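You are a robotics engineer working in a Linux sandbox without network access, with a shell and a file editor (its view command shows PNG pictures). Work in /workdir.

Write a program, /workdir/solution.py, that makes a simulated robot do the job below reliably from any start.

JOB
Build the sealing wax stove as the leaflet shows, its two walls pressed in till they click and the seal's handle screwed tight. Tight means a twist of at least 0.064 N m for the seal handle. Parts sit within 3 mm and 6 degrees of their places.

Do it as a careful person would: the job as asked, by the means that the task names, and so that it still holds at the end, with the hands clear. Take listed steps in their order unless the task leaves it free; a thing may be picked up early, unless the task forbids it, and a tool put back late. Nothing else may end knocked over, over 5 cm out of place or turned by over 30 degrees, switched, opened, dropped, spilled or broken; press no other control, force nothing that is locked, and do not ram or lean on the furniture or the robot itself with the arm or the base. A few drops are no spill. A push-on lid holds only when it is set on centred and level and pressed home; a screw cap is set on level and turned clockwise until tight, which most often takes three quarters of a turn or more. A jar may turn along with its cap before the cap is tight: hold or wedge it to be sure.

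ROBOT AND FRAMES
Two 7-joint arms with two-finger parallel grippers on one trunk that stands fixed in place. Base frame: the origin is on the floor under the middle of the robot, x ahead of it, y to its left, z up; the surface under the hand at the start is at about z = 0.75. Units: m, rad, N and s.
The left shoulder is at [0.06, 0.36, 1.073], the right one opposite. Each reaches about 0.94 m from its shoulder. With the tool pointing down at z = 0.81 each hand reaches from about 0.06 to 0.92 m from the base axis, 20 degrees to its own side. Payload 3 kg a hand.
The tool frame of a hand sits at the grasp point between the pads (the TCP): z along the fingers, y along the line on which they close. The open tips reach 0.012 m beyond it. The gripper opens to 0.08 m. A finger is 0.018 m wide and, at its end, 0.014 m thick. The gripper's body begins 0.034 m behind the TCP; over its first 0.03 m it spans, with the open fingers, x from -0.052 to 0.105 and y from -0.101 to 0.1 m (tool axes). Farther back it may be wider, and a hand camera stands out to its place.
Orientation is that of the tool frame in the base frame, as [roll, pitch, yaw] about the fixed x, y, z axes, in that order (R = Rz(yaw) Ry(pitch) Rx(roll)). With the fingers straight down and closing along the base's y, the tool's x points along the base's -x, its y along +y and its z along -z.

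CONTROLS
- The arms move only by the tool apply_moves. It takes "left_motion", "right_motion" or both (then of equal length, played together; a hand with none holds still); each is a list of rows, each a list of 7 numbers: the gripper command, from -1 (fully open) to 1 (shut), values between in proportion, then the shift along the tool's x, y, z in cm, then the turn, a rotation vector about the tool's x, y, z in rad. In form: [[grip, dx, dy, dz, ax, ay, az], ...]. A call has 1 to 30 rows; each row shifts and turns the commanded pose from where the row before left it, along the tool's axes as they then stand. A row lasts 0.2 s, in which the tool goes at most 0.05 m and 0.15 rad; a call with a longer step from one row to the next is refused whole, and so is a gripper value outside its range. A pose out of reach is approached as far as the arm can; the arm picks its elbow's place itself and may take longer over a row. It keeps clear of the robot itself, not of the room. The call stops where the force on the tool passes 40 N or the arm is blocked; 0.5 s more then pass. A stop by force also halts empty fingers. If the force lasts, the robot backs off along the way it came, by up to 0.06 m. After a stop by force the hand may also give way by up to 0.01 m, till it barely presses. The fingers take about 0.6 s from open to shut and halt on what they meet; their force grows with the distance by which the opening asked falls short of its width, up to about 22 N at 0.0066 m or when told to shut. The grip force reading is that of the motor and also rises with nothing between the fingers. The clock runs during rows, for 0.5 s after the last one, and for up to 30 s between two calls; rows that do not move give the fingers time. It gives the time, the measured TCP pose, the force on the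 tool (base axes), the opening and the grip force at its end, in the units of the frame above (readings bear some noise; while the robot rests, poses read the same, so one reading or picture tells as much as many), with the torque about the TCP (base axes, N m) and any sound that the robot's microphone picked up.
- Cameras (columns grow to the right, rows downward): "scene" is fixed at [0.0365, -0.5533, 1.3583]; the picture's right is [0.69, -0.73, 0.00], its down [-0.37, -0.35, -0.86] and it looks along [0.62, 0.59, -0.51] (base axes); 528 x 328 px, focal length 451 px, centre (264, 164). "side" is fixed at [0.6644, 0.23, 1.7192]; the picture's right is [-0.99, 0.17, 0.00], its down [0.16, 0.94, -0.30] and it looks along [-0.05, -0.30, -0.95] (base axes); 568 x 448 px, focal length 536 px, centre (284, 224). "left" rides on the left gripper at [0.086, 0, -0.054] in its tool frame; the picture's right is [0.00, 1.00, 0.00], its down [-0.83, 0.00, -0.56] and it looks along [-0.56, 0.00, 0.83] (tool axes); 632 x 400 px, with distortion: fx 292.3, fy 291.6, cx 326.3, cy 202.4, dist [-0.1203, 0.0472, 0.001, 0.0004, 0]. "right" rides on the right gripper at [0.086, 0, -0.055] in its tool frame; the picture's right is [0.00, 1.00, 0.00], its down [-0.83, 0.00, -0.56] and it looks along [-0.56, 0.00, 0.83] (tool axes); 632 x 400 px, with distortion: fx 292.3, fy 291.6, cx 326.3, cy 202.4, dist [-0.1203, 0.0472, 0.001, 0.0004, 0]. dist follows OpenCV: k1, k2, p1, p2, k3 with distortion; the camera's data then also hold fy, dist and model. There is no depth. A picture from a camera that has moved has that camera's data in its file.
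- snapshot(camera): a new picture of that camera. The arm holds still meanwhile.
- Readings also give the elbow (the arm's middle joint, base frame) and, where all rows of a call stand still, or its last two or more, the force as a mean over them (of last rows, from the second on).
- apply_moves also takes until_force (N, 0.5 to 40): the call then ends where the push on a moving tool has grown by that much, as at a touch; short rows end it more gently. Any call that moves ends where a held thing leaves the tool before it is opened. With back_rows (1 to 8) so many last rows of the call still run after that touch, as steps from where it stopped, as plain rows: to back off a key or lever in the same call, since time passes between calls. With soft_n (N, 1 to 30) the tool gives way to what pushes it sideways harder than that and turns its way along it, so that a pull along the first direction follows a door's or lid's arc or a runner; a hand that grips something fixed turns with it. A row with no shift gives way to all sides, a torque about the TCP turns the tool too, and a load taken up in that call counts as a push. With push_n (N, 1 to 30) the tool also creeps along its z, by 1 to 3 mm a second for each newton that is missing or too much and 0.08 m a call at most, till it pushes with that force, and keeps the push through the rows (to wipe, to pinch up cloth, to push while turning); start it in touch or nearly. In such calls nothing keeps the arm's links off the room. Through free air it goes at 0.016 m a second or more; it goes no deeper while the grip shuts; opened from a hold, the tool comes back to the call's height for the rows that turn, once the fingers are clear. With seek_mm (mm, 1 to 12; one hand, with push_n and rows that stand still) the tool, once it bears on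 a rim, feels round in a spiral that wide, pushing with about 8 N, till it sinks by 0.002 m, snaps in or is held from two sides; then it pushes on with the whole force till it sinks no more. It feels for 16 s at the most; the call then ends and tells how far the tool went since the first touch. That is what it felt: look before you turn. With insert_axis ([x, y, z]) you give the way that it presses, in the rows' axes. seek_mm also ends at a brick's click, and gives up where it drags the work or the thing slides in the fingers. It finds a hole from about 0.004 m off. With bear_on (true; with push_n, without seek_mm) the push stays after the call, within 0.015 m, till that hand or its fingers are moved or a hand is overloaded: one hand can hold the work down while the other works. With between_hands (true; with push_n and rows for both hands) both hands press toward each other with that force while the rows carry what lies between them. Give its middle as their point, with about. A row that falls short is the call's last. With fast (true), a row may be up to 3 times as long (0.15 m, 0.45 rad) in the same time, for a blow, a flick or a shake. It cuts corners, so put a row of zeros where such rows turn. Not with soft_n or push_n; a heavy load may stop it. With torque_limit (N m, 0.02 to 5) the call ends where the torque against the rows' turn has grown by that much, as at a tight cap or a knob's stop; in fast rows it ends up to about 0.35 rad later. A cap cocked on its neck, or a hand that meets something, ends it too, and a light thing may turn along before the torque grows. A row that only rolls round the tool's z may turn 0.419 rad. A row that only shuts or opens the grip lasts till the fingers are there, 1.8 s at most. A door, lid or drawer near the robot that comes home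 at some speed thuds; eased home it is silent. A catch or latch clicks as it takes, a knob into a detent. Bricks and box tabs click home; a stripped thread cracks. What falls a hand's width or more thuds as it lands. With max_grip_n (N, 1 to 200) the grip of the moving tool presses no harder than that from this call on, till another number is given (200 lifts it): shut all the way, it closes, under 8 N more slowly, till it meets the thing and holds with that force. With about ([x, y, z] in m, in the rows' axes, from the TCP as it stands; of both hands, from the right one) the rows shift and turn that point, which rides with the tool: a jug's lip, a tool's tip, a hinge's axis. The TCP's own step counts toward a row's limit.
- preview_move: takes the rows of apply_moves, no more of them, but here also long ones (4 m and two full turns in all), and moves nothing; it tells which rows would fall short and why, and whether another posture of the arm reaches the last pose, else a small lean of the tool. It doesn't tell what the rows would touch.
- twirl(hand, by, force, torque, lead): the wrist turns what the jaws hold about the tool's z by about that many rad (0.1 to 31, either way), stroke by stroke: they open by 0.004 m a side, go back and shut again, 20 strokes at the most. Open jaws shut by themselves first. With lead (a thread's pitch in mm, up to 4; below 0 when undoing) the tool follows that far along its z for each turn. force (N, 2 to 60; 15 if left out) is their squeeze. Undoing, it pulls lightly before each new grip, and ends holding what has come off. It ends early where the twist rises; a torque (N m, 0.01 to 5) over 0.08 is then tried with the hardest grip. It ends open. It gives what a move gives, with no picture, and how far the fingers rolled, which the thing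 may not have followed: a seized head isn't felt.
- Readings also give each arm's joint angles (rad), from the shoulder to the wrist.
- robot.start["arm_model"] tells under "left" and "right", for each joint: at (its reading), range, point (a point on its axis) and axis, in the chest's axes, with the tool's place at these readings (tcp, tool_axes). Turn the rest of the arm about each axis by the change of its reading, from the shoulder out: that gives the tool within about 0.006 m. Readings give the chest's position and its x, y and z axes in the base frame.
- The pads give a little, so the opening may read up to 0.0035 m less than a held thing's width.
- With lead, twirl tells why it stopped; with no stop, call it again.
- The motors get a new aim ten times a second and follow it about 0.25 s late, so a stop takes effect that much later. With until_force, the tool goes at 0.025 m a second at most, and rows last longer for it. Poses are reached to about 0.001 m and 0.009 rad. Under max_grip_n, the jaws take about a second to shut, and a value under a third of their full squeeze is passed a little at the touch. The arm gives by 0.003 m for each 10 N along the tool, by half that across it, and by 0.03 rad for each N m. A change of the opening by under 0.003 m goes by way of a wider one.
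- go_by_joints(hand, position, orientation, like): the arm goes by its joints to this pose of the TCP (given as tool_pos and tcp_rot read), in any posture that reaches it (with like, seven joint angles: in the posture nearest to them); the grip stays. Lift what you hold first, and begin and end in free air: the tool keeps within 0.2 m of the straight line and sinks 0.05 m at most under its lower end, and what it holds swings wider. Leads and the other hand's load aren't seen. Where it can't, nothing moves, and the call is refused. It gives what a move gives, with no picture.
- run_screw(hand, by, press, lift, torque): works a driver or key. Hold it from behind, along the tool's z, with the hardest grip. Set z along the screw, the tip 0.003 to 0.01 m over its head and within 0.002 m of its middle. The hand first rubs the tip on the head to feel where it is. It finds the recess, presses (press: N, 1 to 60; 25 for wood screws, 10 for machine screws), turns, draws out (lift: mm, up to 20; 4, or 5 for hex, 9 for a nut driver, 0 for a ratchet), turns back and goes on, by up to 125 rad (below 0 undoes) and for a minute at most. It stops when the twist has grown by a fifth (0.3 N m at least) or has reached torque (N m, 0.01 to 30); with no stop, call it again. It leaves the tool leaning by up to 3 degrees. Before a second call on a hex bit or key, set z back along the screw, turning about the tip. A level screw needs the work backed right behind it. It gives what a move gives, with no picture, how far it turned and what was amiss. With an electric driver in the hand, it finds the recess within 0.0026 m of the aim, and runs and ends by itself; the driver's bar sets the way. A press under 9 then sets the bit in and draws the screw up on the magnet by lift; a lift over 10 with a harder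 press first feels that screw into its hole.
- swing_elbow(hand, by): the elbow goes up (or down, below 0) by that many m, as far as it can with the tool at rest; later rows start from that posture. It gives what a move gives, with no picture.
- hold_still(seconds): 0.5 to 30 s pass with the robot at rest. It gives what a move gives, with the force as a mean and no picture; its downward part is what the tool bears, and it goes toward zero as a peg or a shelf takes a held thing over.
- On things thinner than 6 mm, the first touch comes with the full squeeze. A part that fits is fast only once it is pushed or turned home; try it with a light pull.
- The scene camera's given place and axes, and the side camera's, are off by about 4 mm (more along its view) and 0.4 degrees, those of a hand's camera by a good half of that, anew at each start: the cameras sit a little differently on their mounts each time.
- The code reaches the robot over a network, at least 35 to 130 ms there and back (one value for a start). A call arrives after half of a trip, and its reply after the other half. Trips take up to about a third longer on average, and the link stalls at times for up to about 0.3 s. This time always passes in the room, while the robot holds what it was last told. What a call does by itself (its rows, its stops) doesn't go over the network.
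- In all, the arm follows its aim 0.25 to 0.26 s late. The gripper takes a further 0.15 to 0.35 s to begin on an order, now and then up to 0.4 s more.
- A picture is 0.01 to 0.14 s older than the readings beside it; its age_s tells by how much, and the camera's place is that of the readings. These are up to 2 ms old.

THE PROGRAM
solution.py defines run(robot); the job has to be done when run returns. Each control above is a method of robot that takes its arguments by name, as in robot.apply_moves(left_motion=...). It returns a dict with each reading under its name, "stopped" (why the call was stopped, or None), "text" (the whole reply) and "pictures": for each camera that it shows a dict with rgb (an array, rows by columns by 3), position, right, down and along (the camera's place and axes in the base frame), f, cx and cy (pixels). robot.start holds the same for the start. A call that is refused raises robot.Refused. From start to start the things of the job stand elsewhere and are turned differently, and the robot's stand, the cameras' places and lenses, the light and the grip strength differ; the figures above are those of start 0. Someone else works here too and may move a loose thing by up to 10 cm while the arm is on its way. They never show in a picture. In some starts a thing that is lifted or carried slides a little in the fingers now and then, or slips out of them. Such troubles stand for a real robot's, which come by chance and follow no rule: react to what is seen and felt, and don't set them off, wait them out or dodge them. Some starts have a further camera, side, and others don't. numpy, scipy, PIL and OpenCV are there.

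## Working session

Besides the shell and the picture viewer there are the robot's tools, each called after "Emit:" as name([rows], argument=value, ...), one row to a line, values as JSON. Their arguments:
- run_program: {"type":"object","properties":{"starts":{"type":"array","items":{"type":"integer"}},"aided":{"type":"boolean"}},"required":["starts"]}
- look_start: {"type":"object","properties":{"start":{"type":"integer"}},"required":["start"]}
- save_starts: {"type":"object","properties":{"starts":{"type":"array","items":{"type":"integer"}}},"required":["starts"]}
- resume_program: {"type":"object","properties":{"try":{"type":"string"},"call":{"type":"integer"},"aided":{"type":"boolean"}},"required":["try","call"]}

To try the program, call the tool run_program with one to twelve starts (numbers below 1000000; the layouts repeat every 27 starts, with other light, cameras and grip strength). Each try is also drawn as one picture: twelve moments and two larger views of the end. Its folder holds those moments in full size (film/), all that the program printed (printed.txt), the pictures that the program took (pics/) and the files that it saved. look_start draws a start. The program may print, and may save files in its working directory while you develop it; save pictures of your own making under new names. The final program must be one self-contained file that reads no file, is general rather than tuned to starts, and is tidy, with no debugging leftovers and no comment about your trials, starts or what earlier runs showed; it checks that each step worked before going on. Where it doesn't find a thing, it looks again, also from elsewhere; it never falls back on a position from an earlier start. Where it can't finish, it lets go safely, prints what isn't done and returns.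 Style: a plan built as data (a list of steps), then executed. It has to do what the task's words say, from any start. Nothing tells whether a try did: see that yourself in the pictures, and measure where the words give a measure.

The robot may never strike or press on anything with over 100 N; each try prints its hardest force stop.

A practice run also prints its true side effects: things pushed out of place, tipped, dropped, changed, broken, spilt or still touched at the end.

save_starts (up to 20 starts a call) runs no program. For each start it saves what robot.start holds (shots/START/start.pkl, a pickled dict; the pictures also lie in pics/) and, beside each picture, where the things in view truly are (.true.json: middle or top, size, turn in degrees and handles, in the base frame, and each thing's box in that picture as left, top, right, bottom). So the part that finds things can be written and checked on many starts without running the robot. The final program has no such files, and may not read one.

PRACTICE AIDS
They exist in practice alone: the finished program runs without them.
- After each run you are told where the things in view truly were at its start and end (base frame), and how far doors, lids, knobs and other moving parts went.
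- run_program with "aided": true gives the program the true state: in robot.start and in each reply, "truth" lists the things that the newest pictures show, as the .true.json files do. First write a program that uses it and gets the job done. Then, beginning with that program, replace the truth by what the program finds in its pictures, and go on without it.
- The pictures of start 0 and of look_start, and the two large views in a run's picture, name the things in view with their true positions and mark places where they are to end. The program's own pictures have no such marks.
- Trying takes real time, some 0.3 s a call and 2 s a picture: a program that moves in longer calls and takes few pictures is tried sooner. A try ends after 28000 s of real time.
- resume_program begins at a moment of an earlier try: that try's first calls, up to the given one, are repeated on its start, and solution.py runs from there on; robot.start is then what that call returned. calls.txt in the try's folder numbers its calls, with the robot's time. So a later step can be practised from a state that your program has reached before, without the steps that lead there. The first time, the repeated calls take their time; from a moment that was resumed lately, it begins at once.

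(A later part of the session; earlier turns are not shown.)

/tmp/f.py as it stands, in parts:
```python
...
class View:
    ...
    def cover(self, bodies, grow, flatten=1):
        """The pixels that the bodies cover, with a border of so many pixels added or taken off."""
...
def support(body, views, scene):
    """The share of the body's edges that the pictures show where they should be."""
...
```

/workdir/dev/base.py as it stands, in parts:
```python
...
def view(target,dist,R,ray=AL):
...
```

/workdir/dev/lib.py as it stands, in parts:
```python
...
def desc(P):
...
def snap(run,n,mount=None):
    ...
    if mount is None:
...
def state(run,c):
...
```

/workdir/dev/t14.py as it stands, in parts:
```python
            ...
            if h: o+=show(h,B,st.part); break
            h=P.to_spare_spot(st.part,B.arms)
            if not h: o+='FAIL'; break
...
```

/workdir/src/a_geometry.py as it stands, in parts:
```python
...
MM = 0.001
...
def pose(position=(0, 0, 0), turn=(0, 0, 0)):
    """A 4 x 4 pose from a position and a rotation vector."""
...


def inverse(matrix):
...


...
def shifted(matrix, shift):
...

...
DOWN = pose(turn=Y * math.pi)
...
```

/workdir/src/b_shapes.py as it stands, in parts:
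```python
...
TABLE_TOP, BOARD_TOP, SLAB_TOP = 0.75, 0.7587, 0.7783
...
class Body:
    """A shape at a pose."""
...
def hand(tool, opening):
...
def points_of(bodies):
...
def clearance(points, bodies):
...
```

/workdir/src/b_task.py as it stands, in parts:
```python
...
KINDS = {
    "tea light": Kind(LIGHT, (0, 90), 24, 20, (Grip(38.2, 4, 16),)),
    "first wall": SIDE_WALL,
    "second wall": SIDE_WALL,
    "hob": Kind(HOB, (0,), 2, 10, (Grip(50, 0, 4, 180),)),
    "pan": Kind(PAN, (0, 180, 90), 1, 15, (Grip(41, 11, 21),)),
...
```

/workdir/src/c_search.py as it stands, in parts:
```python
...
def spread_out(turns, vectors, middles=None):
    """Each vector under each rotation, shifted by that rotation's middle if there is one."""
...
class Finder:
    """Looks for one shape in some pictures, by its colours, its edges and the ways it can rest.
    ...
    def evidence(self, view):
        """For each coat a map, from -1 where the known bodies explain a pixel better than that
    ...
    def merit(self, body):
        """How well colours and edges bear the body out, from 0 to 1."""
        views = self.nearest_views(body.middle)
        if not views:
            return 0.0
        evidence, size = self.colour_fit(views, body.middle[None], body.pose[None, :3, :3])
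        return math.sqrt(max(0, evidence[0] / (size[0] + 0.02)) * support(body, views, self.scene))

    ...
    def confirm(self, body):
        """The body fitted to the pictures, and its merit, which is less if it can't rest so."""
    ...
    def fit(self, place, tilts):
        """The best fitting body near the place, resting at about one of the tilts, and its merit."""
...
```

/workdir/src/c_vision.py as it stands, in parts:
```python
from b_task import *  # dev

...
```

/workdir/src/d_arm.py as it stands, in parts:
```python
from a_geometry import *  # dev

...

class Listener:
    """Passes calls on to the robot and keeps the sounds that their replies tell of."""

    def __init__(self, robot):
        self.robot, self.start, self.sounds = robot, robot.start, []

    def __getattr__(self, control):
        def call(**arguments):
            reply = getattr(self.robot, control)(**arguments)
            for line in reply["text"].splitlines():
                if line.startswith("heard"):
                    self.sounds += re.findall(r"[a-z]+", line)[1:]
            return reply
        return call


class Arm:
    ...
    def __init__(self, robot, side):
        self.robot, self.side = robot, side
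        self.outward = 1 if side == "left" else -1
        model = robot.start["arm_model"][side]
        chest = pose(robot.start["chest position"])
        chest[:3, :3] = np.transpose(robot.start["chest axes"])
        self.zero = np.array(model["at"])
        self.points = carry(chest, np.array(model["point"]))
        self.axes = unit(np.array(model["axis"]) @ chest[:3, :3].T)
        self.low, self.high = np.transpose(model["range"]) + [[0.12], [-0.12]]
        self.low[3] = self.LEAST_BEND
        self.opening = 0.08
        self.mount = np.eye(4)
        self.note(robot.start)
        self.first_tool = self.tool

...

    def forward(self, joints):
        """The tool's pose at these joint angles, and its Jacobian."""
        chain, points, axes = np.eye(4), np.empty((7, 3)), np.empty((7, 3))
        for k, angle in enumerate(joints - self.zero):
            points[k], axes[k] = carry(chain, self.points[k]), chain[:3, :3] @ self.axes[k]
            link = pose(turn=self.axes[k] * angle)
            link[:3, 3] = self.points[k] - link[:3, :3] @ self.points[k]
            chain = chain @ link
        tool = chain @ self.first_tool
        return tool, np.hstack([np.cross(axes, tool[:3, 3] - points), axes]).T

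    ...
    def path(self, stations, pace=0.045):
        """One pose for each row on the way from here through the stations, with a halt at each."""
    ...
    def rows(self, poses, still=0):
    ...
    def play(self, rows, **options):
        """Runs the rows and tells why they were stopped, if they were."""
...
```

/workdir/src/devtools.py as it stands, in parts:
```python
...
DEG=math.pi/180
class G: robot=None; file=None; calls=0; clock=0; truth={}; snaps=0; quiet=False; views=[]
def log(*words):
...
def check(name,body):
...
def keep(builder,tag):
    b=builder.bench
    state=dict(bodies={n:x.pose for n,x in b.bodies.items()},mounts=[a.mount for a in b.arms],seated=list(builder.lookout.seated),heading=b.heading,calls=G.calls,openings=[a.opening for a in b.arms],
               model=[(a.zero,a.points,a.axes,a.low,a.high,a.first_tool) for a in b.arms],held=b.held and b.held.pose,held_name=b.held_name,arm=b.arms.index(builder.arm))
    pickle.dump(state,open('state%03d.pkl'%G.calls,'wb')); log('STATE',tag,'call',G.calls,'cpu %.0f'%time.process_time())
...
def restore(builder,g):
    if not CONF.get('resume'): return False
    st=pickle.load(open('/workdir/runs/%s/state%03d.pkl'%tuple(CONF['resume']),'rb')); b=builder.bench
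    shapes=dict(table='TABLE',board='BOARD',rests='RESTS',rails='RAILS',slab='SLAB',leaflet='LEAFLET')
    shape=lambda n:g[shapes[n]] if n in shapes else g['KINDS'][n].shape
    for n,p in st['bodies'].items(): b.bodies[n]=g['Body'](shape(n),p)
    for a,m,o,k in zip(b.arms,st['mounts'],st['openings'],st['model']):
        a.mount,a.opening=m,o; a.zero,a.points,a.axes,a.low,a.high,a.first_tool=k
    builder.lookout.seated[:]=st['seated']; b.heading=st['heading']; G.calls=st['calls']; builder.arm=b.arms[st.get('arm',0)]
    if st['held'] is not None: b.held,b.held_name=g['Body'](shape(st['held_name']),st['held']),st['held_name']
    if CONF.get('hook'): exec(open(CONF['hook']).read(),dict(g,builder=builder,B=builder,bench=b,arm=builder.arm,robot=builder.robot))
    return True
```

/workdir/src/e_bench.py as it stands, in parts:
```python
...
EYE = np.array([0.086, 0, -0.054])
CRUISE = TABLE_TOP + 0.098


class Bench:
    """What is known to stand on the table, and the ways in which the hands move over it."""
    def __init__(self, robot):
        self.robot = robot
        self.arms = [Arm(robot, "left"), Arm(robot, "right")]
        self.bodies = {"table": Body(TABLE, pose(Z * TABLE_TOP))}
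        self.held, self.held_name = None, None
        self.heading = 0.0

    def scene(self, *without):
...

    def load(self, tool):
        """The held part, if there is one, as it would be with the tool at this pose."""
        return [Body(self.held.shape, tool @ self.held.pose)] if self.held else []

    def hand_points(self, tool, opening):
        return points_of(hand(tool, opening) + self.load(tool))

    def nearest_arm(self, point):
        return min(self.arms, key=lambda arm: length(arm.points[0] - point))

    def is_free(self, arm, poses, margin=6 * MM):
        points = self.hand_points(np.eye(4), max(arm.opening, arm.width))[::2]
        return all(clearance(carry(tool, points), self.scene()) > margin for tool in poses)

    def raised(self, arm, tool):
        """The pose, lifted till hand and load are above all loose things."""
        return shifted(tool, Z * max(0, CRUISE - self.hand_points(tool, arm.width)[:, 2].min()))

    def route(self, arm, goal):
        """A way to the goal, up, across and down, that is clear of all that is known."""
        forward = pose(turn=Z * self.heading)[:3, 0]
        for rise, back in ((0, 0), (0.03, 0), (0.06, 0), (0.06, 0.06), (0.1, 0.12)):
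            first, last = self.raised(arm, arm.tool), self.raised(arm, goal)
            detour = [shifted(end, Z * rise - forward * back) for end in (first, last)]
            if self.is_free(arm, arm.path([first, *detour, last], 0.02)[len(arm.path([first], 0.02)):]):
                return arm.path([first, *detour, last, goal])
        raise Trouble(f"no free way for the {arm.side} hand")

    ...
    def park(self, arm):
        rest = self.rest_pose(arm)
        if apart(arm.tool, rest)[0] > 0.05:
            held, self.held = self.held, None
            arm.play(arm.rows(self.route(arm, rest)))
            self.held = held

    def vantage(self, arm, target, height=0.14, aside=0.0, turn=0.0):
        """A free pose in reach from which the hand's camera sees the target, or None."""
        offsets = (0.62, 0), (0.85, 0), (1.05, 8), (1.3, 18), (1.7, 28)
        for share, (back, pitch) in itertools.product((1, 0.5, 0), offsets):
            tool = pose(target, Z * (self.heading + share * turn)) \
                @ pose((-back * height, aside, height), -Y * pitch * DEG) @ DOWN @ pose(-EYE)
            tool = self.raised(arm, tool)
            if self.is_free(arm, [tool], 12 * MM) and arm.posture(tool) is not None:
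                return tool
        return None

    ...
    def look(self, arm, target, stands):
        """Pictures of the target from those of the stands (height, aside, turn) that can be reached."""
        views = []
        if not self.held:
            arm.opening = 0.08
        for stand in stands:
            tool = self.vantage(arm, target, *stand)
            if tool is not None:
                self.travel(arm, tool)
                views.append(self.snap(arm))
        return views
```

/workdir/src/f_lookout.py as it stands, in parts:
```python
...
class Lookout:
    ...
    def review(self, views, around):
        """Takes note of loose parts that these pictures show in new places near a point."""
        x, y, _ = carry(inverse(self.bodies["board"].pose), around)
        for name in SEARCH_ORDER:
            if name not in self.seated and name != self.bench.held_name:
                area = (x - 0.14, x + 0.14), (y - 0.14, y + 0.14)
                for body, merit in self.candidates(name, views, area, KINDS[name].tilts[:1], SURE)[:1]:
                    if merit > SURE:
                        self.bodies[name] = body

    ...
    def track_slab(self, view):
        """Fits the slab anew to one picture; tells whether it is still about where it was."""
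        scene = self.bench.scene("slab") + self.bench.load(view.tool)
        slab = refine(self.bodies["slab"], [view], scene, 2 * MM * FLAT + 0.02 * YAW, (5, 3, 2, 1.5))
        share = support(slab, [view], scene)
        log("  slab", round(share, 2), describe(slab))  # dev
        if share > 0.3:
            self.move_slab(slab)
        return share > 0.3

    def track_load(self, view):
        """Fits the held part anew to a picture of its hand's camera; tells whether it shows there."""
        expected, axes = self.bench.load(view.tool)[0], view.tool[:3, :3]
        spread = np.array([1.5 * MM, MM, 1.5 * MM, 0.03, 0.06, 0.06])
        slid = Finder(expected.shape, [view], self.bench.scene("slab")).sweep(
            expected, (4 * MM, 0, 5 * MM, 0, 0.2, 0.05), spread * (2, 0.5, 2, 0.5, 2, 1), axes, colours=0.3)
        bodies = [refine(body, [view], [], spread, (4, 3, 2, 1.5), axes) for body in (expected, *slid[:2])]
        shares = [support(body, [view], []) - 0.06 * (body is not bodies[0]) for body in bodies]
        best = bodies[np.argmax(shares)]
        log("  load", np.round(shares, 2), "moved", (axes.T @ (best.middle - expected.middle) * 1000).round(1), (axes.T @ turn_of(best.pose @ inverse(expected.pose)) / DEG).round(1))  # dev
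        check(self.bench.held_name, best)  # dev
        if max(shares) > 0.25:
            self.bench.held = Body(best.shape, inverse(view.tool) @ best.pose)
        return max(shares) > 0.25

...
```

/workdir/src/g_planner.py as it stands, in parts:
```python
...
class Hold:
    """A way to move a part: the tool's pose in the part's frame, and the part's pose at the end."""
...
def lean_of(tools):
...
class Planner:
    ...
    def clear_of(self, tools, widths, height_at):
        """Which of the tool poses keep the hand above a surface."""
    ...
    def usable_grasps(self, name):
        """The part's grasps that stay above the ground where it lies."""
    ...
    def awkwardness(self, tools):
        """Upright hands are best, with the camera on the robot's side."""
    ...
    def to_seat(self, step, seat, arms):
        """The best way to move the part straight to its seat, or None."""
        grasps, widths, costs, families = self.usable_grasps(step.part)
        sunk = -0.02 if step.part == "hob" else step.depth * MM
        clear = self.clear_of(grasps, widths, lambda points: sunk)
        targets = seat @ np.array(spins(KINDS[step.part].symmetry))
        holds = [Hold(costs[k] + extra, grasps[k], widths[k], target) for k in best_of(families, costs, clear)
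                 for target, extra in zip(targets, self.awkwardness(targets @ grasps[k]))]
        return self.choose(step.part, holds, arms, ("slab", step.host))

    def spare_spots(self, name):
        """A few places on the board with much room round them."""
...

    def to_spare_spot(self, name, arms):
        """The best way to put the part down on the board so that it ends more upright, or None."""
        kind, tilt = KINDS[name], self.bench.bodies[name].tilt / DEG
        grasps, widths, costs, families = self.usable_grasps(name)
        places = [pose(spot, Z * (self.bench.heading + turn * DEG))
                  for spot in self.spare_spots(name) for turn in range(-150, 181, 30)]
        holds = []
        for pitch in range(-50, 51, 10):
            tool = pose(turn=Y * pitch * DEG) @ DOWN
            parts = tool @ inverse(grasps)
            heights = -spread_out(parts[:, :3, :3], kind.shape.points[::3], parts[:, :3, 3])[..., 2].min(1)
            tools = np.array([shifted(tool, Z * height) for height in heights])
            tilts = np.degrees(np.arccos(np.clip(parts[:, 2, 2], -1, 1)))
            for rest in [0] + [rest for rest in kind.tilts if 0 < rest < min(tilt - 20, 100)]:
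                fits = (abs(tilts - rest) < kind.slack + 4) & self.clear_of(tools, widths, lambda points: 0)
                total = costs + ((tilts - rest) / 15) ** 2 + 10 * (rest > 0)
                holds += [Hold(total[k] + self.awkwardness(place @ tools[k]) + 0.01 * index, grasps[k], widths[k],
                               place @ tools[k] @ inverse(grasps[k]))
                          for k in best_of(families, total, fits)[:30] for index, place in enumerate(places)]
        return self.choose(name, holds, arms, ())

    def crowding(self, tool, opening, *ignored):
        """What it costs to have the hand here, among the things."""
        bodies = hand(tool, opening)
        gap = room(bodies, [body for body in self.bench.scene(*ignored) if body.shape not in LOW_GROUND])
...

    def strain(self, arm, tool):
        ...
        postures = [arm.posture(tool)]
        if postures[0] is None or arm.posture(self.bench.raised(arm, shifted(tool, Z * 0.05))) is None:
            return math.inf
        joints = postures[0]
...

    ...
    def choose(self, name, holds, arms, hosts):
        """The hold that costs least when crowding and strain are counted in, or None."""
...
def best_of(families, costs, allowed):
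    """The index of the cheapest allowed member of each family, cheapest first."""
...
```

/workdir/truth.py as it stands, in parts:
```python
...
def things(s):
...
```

```bash
cd /workdir; sed -n '/STATE seal head/,$p' runs/015_start14/log.txt | grep -v -e settle -e STATE | cut -c1-190 | head -48; echo; sed -n '/STATE seal head/,$p' runs/015_start20/log.txt | grep -v -e settle -e STATE| cut -c1-190 | head -42
```

```text
  86.7 c54 s17   candidate seal head 0.58 (573.5 221.7 759.5) T0.0 y-17.6
  86.7 c54 s17     TRUTH seal head err [ 0.5 -0.3  1.7] tilt 0/0 yaw -18/43.0
  86.7 c54 s17 PICK seal head left cost 2.0 (573.5 221.7 787.0) T180.0 y-107.6 w 0.007200000000000001 (655.1 38.0 799.8) T180.0 y-177.8
  92.5 c58 s18   still there seal head 0.58 [-0.6  0.2  0. ]
  94.8 c59 s18    > apply l {'until_force': 4}   z787.4 F [0.3, 0.8, 0.3] M [0.03, 0.01, 0.0] w22.8
  96.5 c60 s18    > apply l {'max_grip_n': 15}   z787.4 F [0.3, -0.6, -0.1] M [0.01, -0.01, 0.02] w6.6
 101.9 c64 s19   load [0.73 0.57 0.66] moved [-0.3 -0.1  0. ] [-0.  -1.  -0.4]
 101.9 c64 s19     TRUTH seal head err [ 0.2 -0.1  1.5] tilt 1/0 yaw -87/-27.0
 101.9 c64 s19   slab 0.63 (676.8 100.9 778.3) T0.0 y-87.8
 104.8 c66 s20   load [0.7  0.39 0.6 ] moved [-0.1 -0.2 -0.2] [ 0.  -0.2  0.1]
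 104.8 c66 s20     TRUTH seal head err [-0.  -0.6  1. ] tilt 1/1 yaw -88/-28.0
 104.8 c66 s20   slab 0.54 (677.4 100.7 778.3) T0.0 y-87.8
 111.1 c71 s20   over rim (655.9 37.6 780.6) T0.5 y-88.1 target (655.8 37.8 772.3) T0.0 y-87.8
 112.5 c72 s20    > apply l {'until_force': 2.5}  row 4: touch z805.2 F [-0.1, 0.4, 0.1] M [0.05, 0.03, 0.02] w6.6
 112.5 c72 s20   height 5.2 (655.7 37.8 777.5) T0.3 y-88.2
 120.3 c73 s20    > apply l {'push_n': 6, 'insert_axis': [-0.02, -0.0, 1.0], 'seek_mm': 3}  row 3: it sank and bears again, or is held from two sides z803.9 F [0.5, -0.7, 0.2] M [0.0, -0.03,
 120.3 c73 s20   height 3.9
 120.3 c73 s20 TROUBLE the seal head does not go into its seat
 127.3 c81 s22   candidate seal head 0.31 (653.6 38.6 775.5) T13.5 y-93.4
 127.3 c81 s22   candidate seal head 0.0 None
 127.3 c81 s22   candidate seal head 0.34 (869.5 444.1 772.2) T158.5 y174.9
 127.3 c81 s22   candidate seal head 0.35 (795.3 361.8 756.2) T35.7 y-2.6
 139.9 c87 s24   candidate seal head 0.31 (653.6 38.6 775.5) T13.5 y-93.4
 139.9 c87 s24   candidate seal head 0.0 None
 139.9 c87 s24   candidate seal head 0.44 (845.7 331.6 750.4) T0.0 y94.9
 139.9 c87 s24   candidate seal head 0.09 (515.5 -379.3 755.0) T30.6 y-4.3
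 153.8 c93 s26   candidate seal head 0.4 (844.5 330.4 749.2) T6.9 y93.2
 153.8 c93 s26   candidate seal head 0.42 (835.4 329.4 766.7) T111.2 y-62.1
 153.8 c93 s26   candidate seal head 0.43 (816.8 310.1 756.1) T43.3 y57.7
 153.8 c93 s26   candidate seal head 0.45 (812.7 363.3 757.9) T47.0 y59.1
 175.0 c99 s28   candidate seal head 0.38 (844.4 330.2 748.9) T8.5 y93.4
 175.0 c99 s28   candidate seal head 0.36 (828.9 315.5 754.7) T29.7 y-93.7
 175.0 c99 s28   candidate seal head -0.0 (460.7 -339.2 748.4) T2.0 y-61.2
 175.0 c99 s28   candidate seal head -0.01 (796.5 -427.7 757.3) T50.4 y-160.9
 175.0 c99 s28     TRUTH seal head err [191.2 291.3 -23.1] tilt 9/0 yaw 93/-28.0
 175.0 c99 s28 PICK seal head left cost 4.4 (848.9 330.4 778.7) T162.9 y125.7 w 0.007200000000000001 (655.8 37.8 802.5) T160.0 y-117.8
 189.0 c103 s29   still there seal head 0.26 [0.4 1.2 0. ]
 191.2 c104 s29    > apply l {'until_force': 4}   z779.4 F [-0.3, 0.0, -0.5] M [-0.03, 0.03, -0.03] w23.4
 193.0 c105 s29    > apply l {'max_grip_n': 15}   z779.4 F [0.1, 0.7, -1.2] M [-0.02, 0.0, 0.0] w1.2
 193.0 c105 s29 TROUBLE the fingers did not close on the seal head as they should
 203.3 c113 s31   candidate seal head 0.35 (845.1 330.1 747.3) T9.3 y93.7
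 203.3 c113 s31   candidate seal head 0.37 (846.4 327.7 754.0) T31.3 y28.1
 203.3 c113 s31   candidate seal head 0.34 (822.6 324.4 767.6) T136.6 y67.4
 203.3 c113 s31   candidate seal head 0.32 (823.9 370.5 759.7) T53.4 y-69.8
 218.4 c119 s33   candidate seal head 0.32 (844.9 329.5 746.8) T10.4 y94.6
 218.4 c119 s33   candidate seal head 0.36 (828.6 321.5 758.8) T54.0 y136.3
 218.4 c119 s33   candidate seal head -0.01 (470.6 -350.4 754.9) T32.0 y62.0
 218.4 c119 s33   candidate seal head -0.0 (513.9 -419.4 749.5) T2.5 y93.5

  85.4 c49 s15   candidate seal head 0.57 (626.9 -221.7 759.1) T0.0 y145.5
  85.4 c49 s15     TRUTH seal head err [0.9 0.3 1.3] tilt 0/0 yaw 146/-36.0
  85.4 c49 s15 PICK seal head right cost 1.0 (626.9 -221.7 779.7) T180.0 y-154.5 w 0.024800000000000003 (656.4 -134.9 792.9) T180.0 y-151.5
  89.7 c53 s16   still there seal head 0.69 [-0.2  0.1  0. ]
  92.5 c54 s16    > apply r {'until_force': 4}   z778.9 F [0.3, -0.4, -0.7] M [0.0, -0.03, -0.03] w41.0
  94.6 c55 s16    > apply r {'max_grip_n': 15}   z778.9 F [0.1, -0.5, -0.6] M [0.05, 0.01, 0.02] w24.6
  98.9 c59 s17   load [0.58 0.52 0.51] moved [-0.7  0.8  0.6] [-0.1 -0.7  0.2]
  98.9 c59 s17     TRUTH seal head err [0.8 1.3 0.5] tilt 0/1 yaw 148/-32.0
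  98.9 c59 s17   slab 0.57 (681.9 -73.6 778.3) T0.0 y-91.1
 102.0 c61 s18   load [0.58 0.51 0.48] moved [ 0.1 -0.3  0.2] [ 0.3  0.8 -0.2]
 102.0 c61 s18     TRUTH seal head err [1.  1.1 0.2] tilt 1/1 yaw 149/-31.0
 102.0 c61 s18   slab 0.44 (682.3 -73.8 778.3) T0.0 y-90.7
 105.8 c64 s18   over rim (657.6 -135.6 779.5) T0.1 y149.1 target (657.5 -135.5 772.3) T0.0 y149.3
 107.6 c65 s18    > apply r {'until_force': 2.5}  row 6: touch z796.3 F [-0.7, 0.3, -0.7] M [0.01, 0.0, 0.0] w24.6
 107.6 c65 s18   height 3.4 (657.7 -135.3 775.7) T0.1 y149.1
 114.6 c66 s18    > apply r {'push_n': 6, 'insert_axis': [0.0, -0.0, 1.0], 'seek_mm': 3}  row 3: it sank and bears again, or is held from two sides z792.7 F [-0.5, 0.9, 0.8] M [0.03, -0.02, 
 114.6 c66 s18   height -0.2
 121.8 c74 s20 VERIFY seal head share 0.51 [-0.5  0.5 -0.2] [ 0.2 -1.8 -0.6]
 121.8 c74 s20     TRUTH seal head err [ 0.5 -0.5  0.5] tilt 0/0 yaw 149/-32.0
 126.8 c80 s22   candidate seal handle 0.65 (748.6 -294.6 758.7) T0.0 y-139.1
 126.8 c80 s22     TRUTH seal handle err [ 0.6  0.4 -0.3] tilt 0/0 yaw -139/-142.0
 126.8 c80 s22 PICK seal handle right cost 0.0 (748.6 -294.6 810.7) T180.0 y175.9 w 0.024800000000000003 (657.5 -135.5 838.3) T180.0 y179.3
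 130.4 c84 s23   still there seal handle 0.6 [0.4 0.4 0. ]
 133.6 c85 s23    > apply r {'until_force': 4}   z809.6 F [-0.4, 0.6, 1.1] M [0.01, -0.04, -0.01] w40.2
 135.7 c86 s23    > apply r {'max_grip_n': 15}   z809.6 F [0.3, -0.4, 0.0] M [-0.07, 0.0, 0.01] w24.2
 140.4 c89 s23    > apply r {} ['heard: thud'] row 10: the held thing left the tool z899.9 F [-0.3, 0.6, -0.8] M [0.03, 0.01, -0.04] w0.2
 140.4 c89 s23 TROUBLE the right hand was stopped on its way: stopped in row 10 (right hand): the held thing left the tool; the commanded pose is now the measured one
 147.8 c97 s25   candidate seal handle 0.0 (656.6 -135.6 851.3) T0.0 y-135.9
 147.8 c97 s25   candidate seal handle 0.69 (688.2 -243.3 769.4) T88.1 y-135.9
 155.4 c103 s27   candidate seal handle 0.7 (687.7 -243.0 769.3) T87.7 y-132.8
 155.4 c103 s27     TRUTH seal handle err [ 1.1  0.7 -0.5] tilt 88/87 yaw -133/39.0
 160.5 c109 s29   candidate seal handle 0.71 (687.8 -243.1 769.2) T87.8 y-134.1
 160.5 c109 s29     TRUTH seal handle err [ 1.2  0.7 -0.6] tilt 88/87 yaw -134/39.0
 160.5 c109 s29 TROUBLE no hand can get at the seal handle
 168.5 c117 s31   candidate seal handle 0.73 (687.6 -243.0 769.1) T88.0 y-135.1
 168.5 c117 s31     TRUTH seal handle err [ 1.1  0.9 -0.8] tilt 88/87 yaw -135/39.0
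 173.7 c123 s33   candidate seal handle 0.71 (687.5 -243.0 769.4) T87.6 y-133.6
 173.7 c123 s33     TRUTH seal handle err [ 0.9  0.7 -0.3] tilt 88/87 yaw -134/39.0
 173.7 c123 s33 TROUBLE no hand can get at the seal handle
 181.3 c131 s35   candidate seal handle 0.71 (687.7 -242.8 769.5) T87.6 y-132.0
 181.3 c131 s35     TRUTH seal handle err [ 1.1  0.9 -0.2] tilt 88/87 yaw -132/39.0
 186.0 c137 s37   candidate seal handle 0.69 (687.6 -242.9 769.4) T87.6 y-133.3
```

```bash
cd /workdir/src; python - <<'E'
def edit(f,*pairs):
    s=open(f).read()
    for a,b in pairs:
        assert a in s,(f,a)
        s=s.replace(a,b)
    open(f,'w').write(s)
edit('d_arm.py',("from a_geometry import *  # dev","from b_task import *  # dev"),
('''        self.mount = np.eye(4)
''','''        self.mount = np.eye(4)
        self.held = None
'''),
('''    def forward(self, joints):''','''    def load(self, tool):
        """The held part, if there is one, as it would be with the tool at this pose."""
        return [Body(self.held.shape, tool @ self.held.pose)] if self.held else []

    def hand_points(self, tool):
        return points_of(hand(tool, max(self.opening, self.width)) + self.load(tool))

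    def raised(self, tool):
        """The pose, lifted till hand and load are above all loose things."""
        return shifted(tool, Z * max(0, CRUISE - self.hand_points(tool)[:, 2].min()))

    def forward(self, joints):'''),
('''class Listener:''','''CRUISE = TABLE_TOP + 0.098


class Listener:'''))
s=open('e_bench.py').read()
a=s.index('    def load(self, tool)'); b=s.index('    def nearest_arm'); s=s[:a]+s[b:]
a=s.index('    def raised(self'); b=s.index('    def route'); s=s[:a]+s[b:]
open('e_bench.py','w').write(s)
edit('e_bench.py',("CRUISE = TABLE_TOP + 0.098\n",""),("        self.held, self.held_name = None, None\n",""),
("self.hand_points(np.eye(4), max(arm.opening, arm.width))[::2]","arm.hand_points(np.eye(4))[::2]"),
("self.raised(arm, ","arm.raised("),
('''            held, self.held = self.held, None
            arm.play(arm.rows(self.route(arm, rest)))
            self.held = held
''','''            arm.play(arm.rows(self.route(arm, rest)))
'''),
("if not self.held:","if not arm.held:"),
('''            if self.is_free(arm, arm.path([first, *detour, last], 0.02)[len(arm.path([first], 0.02)):]):''',
'''            if self.is_free(arm, arm.path([first, *detour, last], 0.02)[len(arm.path([first], 0.02)):], margin):'''),
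('''        for rise, back in ((0, 0), (0.03, 0), (0.06, 0), (0.06, 0.06), (0.1, 0.12)):
            first, last = arm.raised(arm.tool), arm.raised(goal)
''','''        first, last = arm.raised(arm.tool), arm.raised(goal)
        margin = min(6 * MM, self.gap(arm, first) - MM)
        for rise, back in ((0, 0), (0.03, 0), (0.06, 0), (0.06, 0.06), (0.1, 0.12)):
'''),
('''    def is_free(self, arm, poses, margin=6 * MM):
''','''    def gap(self, arm, tool):
        return clearance(arm.hand_points(tool), self.scene())

    def is_free(self, arm, poses, margin):
'''),
("if self.is_free(arm, [tool], 12 * MM) and","if self.gap(arm, tool) > 12 * MM and"))
edit('g_planner.py',("self.bench.raised(arm, shifted(tool, Z * 0.05))","arm.raised(shifted(tool, Z * 0.05))"),
('''        clear = self.clear_of(grasps, widths, lambda points: sunk)
''','''        clear = self.clear_of(grasps, widths, lambda points: sunk)
        if step.fastening == "screw":
            clear &= np.hypot(grasps[:, 0, 3], grasps[:, 1, 3]) + lean_of(grasps) < 1e-3
'''))
s=open('g_planner.py').read()
a=s.index('    def to_spare_spot'); b=s.index('    def crowding')
s=s[:a]+'''    def promise(self, kind, targets, seat):
        """The cost of leaving a part so. It should stand turned as in its seat, or else lie with
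        its top toward the robot."""
        front = np.array([-math.cos(self.bench.heading), -math.sin(self.bench.heading)])
        yaws = np.arctan2(targets[:, 1, 0], targets[:, 0, 0]) - math.atan2(seat[1, 0], seat[0, 0])
        standing = (1 - np.cos(yaws * kind.symmetry)) / kind.symmetry ** 2
        return np.where(targets[:, 2, 2] > 0.7, standing, 2 * (1 - targets[:, :2, 2] @ front))

    def to_spare_spot(self, name, seat, arms):
        """The best way to put the part down on the board so that it is easier to take, or None."""
        kind = KINDS[name]
        grasps, widths, costs, families = self.usable_grasps(name)
        places = np.array([pose(spot, Z * (self.bench.heading + turn * DEG))
                           for spot in self.spare_spots(name) for turn in range(-150, 181, 30)])
        holds = []
        for pitch in range(-50, 51, 10):
            tool = pose(turn=Y * pitch * DEG) @ DOWN
            parts = tool @ inverse(grasps)
            heights = -spread_out(parts[:, :3, :3], kind.shape.points[::3], parts[:, :3, 3])[..., 2].min(1)
            tools = np.array([shifted(tool, Z * height) for height in heights]).reshape(-1, 4, 4)
            tilts = np.degrees(np.arccos(np.clip(parts[:, 2, 2], -1, 1)))
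            for rest in kind.tilts:
                fits = (abs(tilts - rest) < kind.slack + 4) & self.clear_of(tools, widths, lambda points: 0)
                total = costs + ((tilts - rest) / 15) ** 2 + rest / 9
                for k in best_of(families, total, fits)[:30]:
                    targets = places @ tools[k] @ inverse(grasps[k])
                    extras = self.awkwardness(places @ tools[k]) + self.promise(kind, targets, seat)
                    holds += [Hold(total[k] + extra + 0.01 * index, grasps[k], widths[k], target)
                              for index, (extra, target) in enumerate(zip(extras, targets))]
        return self.choose(name, holds, arms, ())

'''+s[b:]
open('g_planner.py','w').write(s)
edit('c_search.py',('''        return math.sqrt(max(0, evidence[0] / (size[0] + 0.02)) * support(body, views, self.scene))''',
'''        rims = [view.cover([body], 9) & ~view.cover([body], 3) for view in views]
        spill = np.hstack([[0], *(self.evidence(view)[rim].max(1).clip(0) for view, rim in zip(views, rims))]).mean()
        self.spill = spill  # dev
        return math.sqrt(max(0, evidence[0] / (size[0] + 0.02) - 2 * max(0, spill - 0.12)) * support(body, views, self.scene))'''))
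edit('f_lookout.py',('''            if name not in self.seated and name != self.bench.held_name:''','''            if name not in self.seated and name in self.bodies:'''),
("self.bench.load(view.tool)","view.arm.load(view.tool)"),
("        check(self.bench.held_name, best)  # dev\n","        check(devtools.G.part, best)  # dev\n"),
("self.bench.held = Body","view.arm.held = Body"))
edit('devtools.py',("held=b.held and b.held.pose,held_name=b.held_name,","held=builder.arm.held and builder.arm.held.pose,held_name=G.part,"),
("b.held,b.held_name=g['Body'](shape(st['held_name']),st['held']),st['held_name']","builder.arm.held=g['Body'](shape(st['held_name']),st['held'])"),
("views=[]","views=[]; part=None"))
edit('../dev/t14.py',("P.to_spare_spot(st.part,B.arms)","P.to_spare_spot(st.part,seat,B.arms)"))
E
cd ../dev; cat > t16.py <<'E'
from lib import *
import devtools; devtools.G.quiet=True
# merit / spill of true parts and of the card
for run,c,ns,name,extra in (('015_start14',None,(16,17),'seal head',None),('015_start14',None,(25,26),'seal head',(845,330)),('015_start14',None,(27,28),'seal head',(829,315)),('011_start9',36,(12,13),'tea light',None),('011_start9',65,(19,20),'first wall',None),('011_start9',126,(33,34),'hob',None),('011_start9',155,(40,41),'pan',None),('011_start9',184,(47,48),'pot',None),('011_start9',243,(61,62),'seal handle',None)):
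    c=c or int(sorted(glob.glob(f'/workdir/runs/{run}/state*'))[0][-7:-4])
    st=state(run,c); vs=[snap(run,n) for n in ns]; sc=[b for n,b in st['bodies'].items() if n!=name]
    F=Finder(KINDS[name].shape,vs,sc)
    b,m=F.fit(np.array([*np.array(extra)/1000,0.765]),KINDS[name].tilts) if extra else F.confirm(st['bodies'][name])
    F.merit(b); print(name,extra,'%.2f spill %.2f'%(m,F.spill),desc(b.pose))
E
python t16.py; (python t14.py 0 1 8 11 > /tmp/o1 2>&1 &  python t14.py 12 22 23 24 > /tmp/o2 2>&1; wait); cat /tmp/o1 /tmp/o2
```

```text
seal head None 0.58 spill 0.00 (573.5 221.7 759.5) tilt 0.0 yaw -17.6
seal head (845, 330) -0.00 spill 0.67 (848.7 337.5 751.5) tilt 9.2 yaw 54.9
seal head (829, 315) -0.00 spill 0.69 (827.5 333.3 754.3) tilt 23.0 yaw -85.3
tea light None 0.82 spill 0.00 (444.7 -108.2 759.9) tilt 0.0 yaw -45.8
first wall None 0.51 spill 0.03 (600.6 115.1 759.1) tilt 0.0 yaw 90.5
hob None 0.53 spill 0.00 (490.7 85.1 767.2) tilt 0.0 yaw -90.0
pan None 0.53 spill 0.00 (596.3 -481.2 750.6) tilt 0.0 yaw -55.1
pot None 0.65 spill 0.02 (615.7 -413.4 755.1) tilt 17.3 yaw 114.5
seal handle None 0.83 spill 0.00 (560.4 -337.7 759.4) tilt 0.0 yaw 167.3
 0 |ligh r c0.5 0>0 y5>-4 w38 |wall l c0.4 0>0 y-0>-79 w10 |wall l c2.6 10>10 y-90>11 w46 |hob r c1.4 0>0 y90>11 w50 |pan r c1.2 0>0 y-21>-19 w41 |pot r c0.0 0>0 y2>-4 w32 |head l c4.8 19>10 y4>-19 w7 |hand r c0.0 0>0 y6>-4 w25 7s
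 1 |ligh l c1.7 4>20 y-7>2 w38 |wall l c0.6 10>10 y0>2 w10 |wall l c0.6 10>10 y-0>2 w10 |hob r c2.5 0>0 y90>92 w50 |pan l c2.9 10>10 y28>-118 w41 |pot l c2.7 20>20 y-72>47 w32 |head r c4.0 10>10 y17>32 w7 |hand l c0.9 0>0 y1>2 w25 10s
 8 |ligh r c1.0 10>10 y5>-7 w38 |wall l c0.5 0>0 y-0>-82 w10 |wall l c0.6 0>0 y0>-82 w10 |hob r c1.1 0>0 y90>8 w50 |pan r c1.6 10>10 y-41>-22 w41 |pot ASIDE l c10.0 34>50 y-4>60 w32 T10; r c0.3 0>0 y-45>-7 w32 |head ASIDE r c15.4 15>20 y-0>-0 w29 T100; ASIDE r c12.9 10>10 y0>-0 w29 T90; ASIDE r c12.9 10>10 y-0>-0 w29 T90; ASIDE r c12.9 10>10 y-0>-0 w29 T90;  |hand r c0.8 0>0 y15>-7 w25 15s
11 |ligh l c0.4 0>0 y-5>1 w38 |wall l c0.0 0>0 y-0>1 w10 |wall l c0.0 0>0 y0>1 w10 |hob l c1.2 0>0 y90>-89 w50 |pan l c3.4 10>10 y34>-119 w41 |pot r c3.8 12>10 y-104>-14 w32 |head l c4.5 10>20 y20>31 w7 |hand ASIDE r c0.1 0>0 y-4>0 w25 T0; l c0.0 0>0 y0>1 w25 13s
12 |ligh r c0.5 0>0 y-44>8 w38 |wall l c0.3 0>0 y0>-82 w10 |wall l c0.3 0>0 y-0>-82 w10 |hob l c1.9 10>10 y-90>8 w50 |pan r c1.5 10>10 y-50>-22 w41 |pot l c0.7 0>0 y6>-7 w32 |head l c5.2 10>10 y-98>-52 w7 |hand r c0.0 0>0 y5>-7 w25 9s
22 |ligh l c1.5 8>10 y4>72 w38 |wall l c0.7 10>10 y-0>12 w10 |wall l c0.0 0>0 y-0>12 w10 |hob l c0.7 0>0 y-90>-78 w50 |pan r c2.6 10>10 y127>72 w41 |pot r c2.3 0>0 y4>-33 w32 |head r c2.3 0>0 y48>-48 w7 |hand r c0.0 0>0 y-0>-3 w25 6s
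23 |ligh l c0.4 0>0 y5>-0 w38 |wall l c0.0 0>0 y-0>0 w10 |wall l c0.0 0>0 y0>-0 w10 |hob l c1.3 0>0 y-90>-90 w50 |pan r c5.4 23>0 y16>-60 w41 |pot l c0.3 0>0 y5>75 w32 |head l c2.3 0>0 y14>-60 w7 |hand ASIDE r c5.4 47>40 y-90>30 w25 T0; r c0.0 0>0 y-0>-0 w25 5s
24 |ligh l c0.3 0>0 y0>-0 w38 |wall l c0.3 0>0 y-0>-90 w10 |wall l c0.3 0>0 y-0>-90 w10 |hob l c0.4 0>0 y-90>-0 w50 |pan r c1.4 0>0 y-21>-30 w41 |pot ASIDE r c0.2 0>0 y-4>60 w32 T0; l c0.1 0>0 y45>-15 w32 |head l c4.9 10>10 y-11>30 w7 |hand l c0.2 0>0 y7>-0 w25 15s
```

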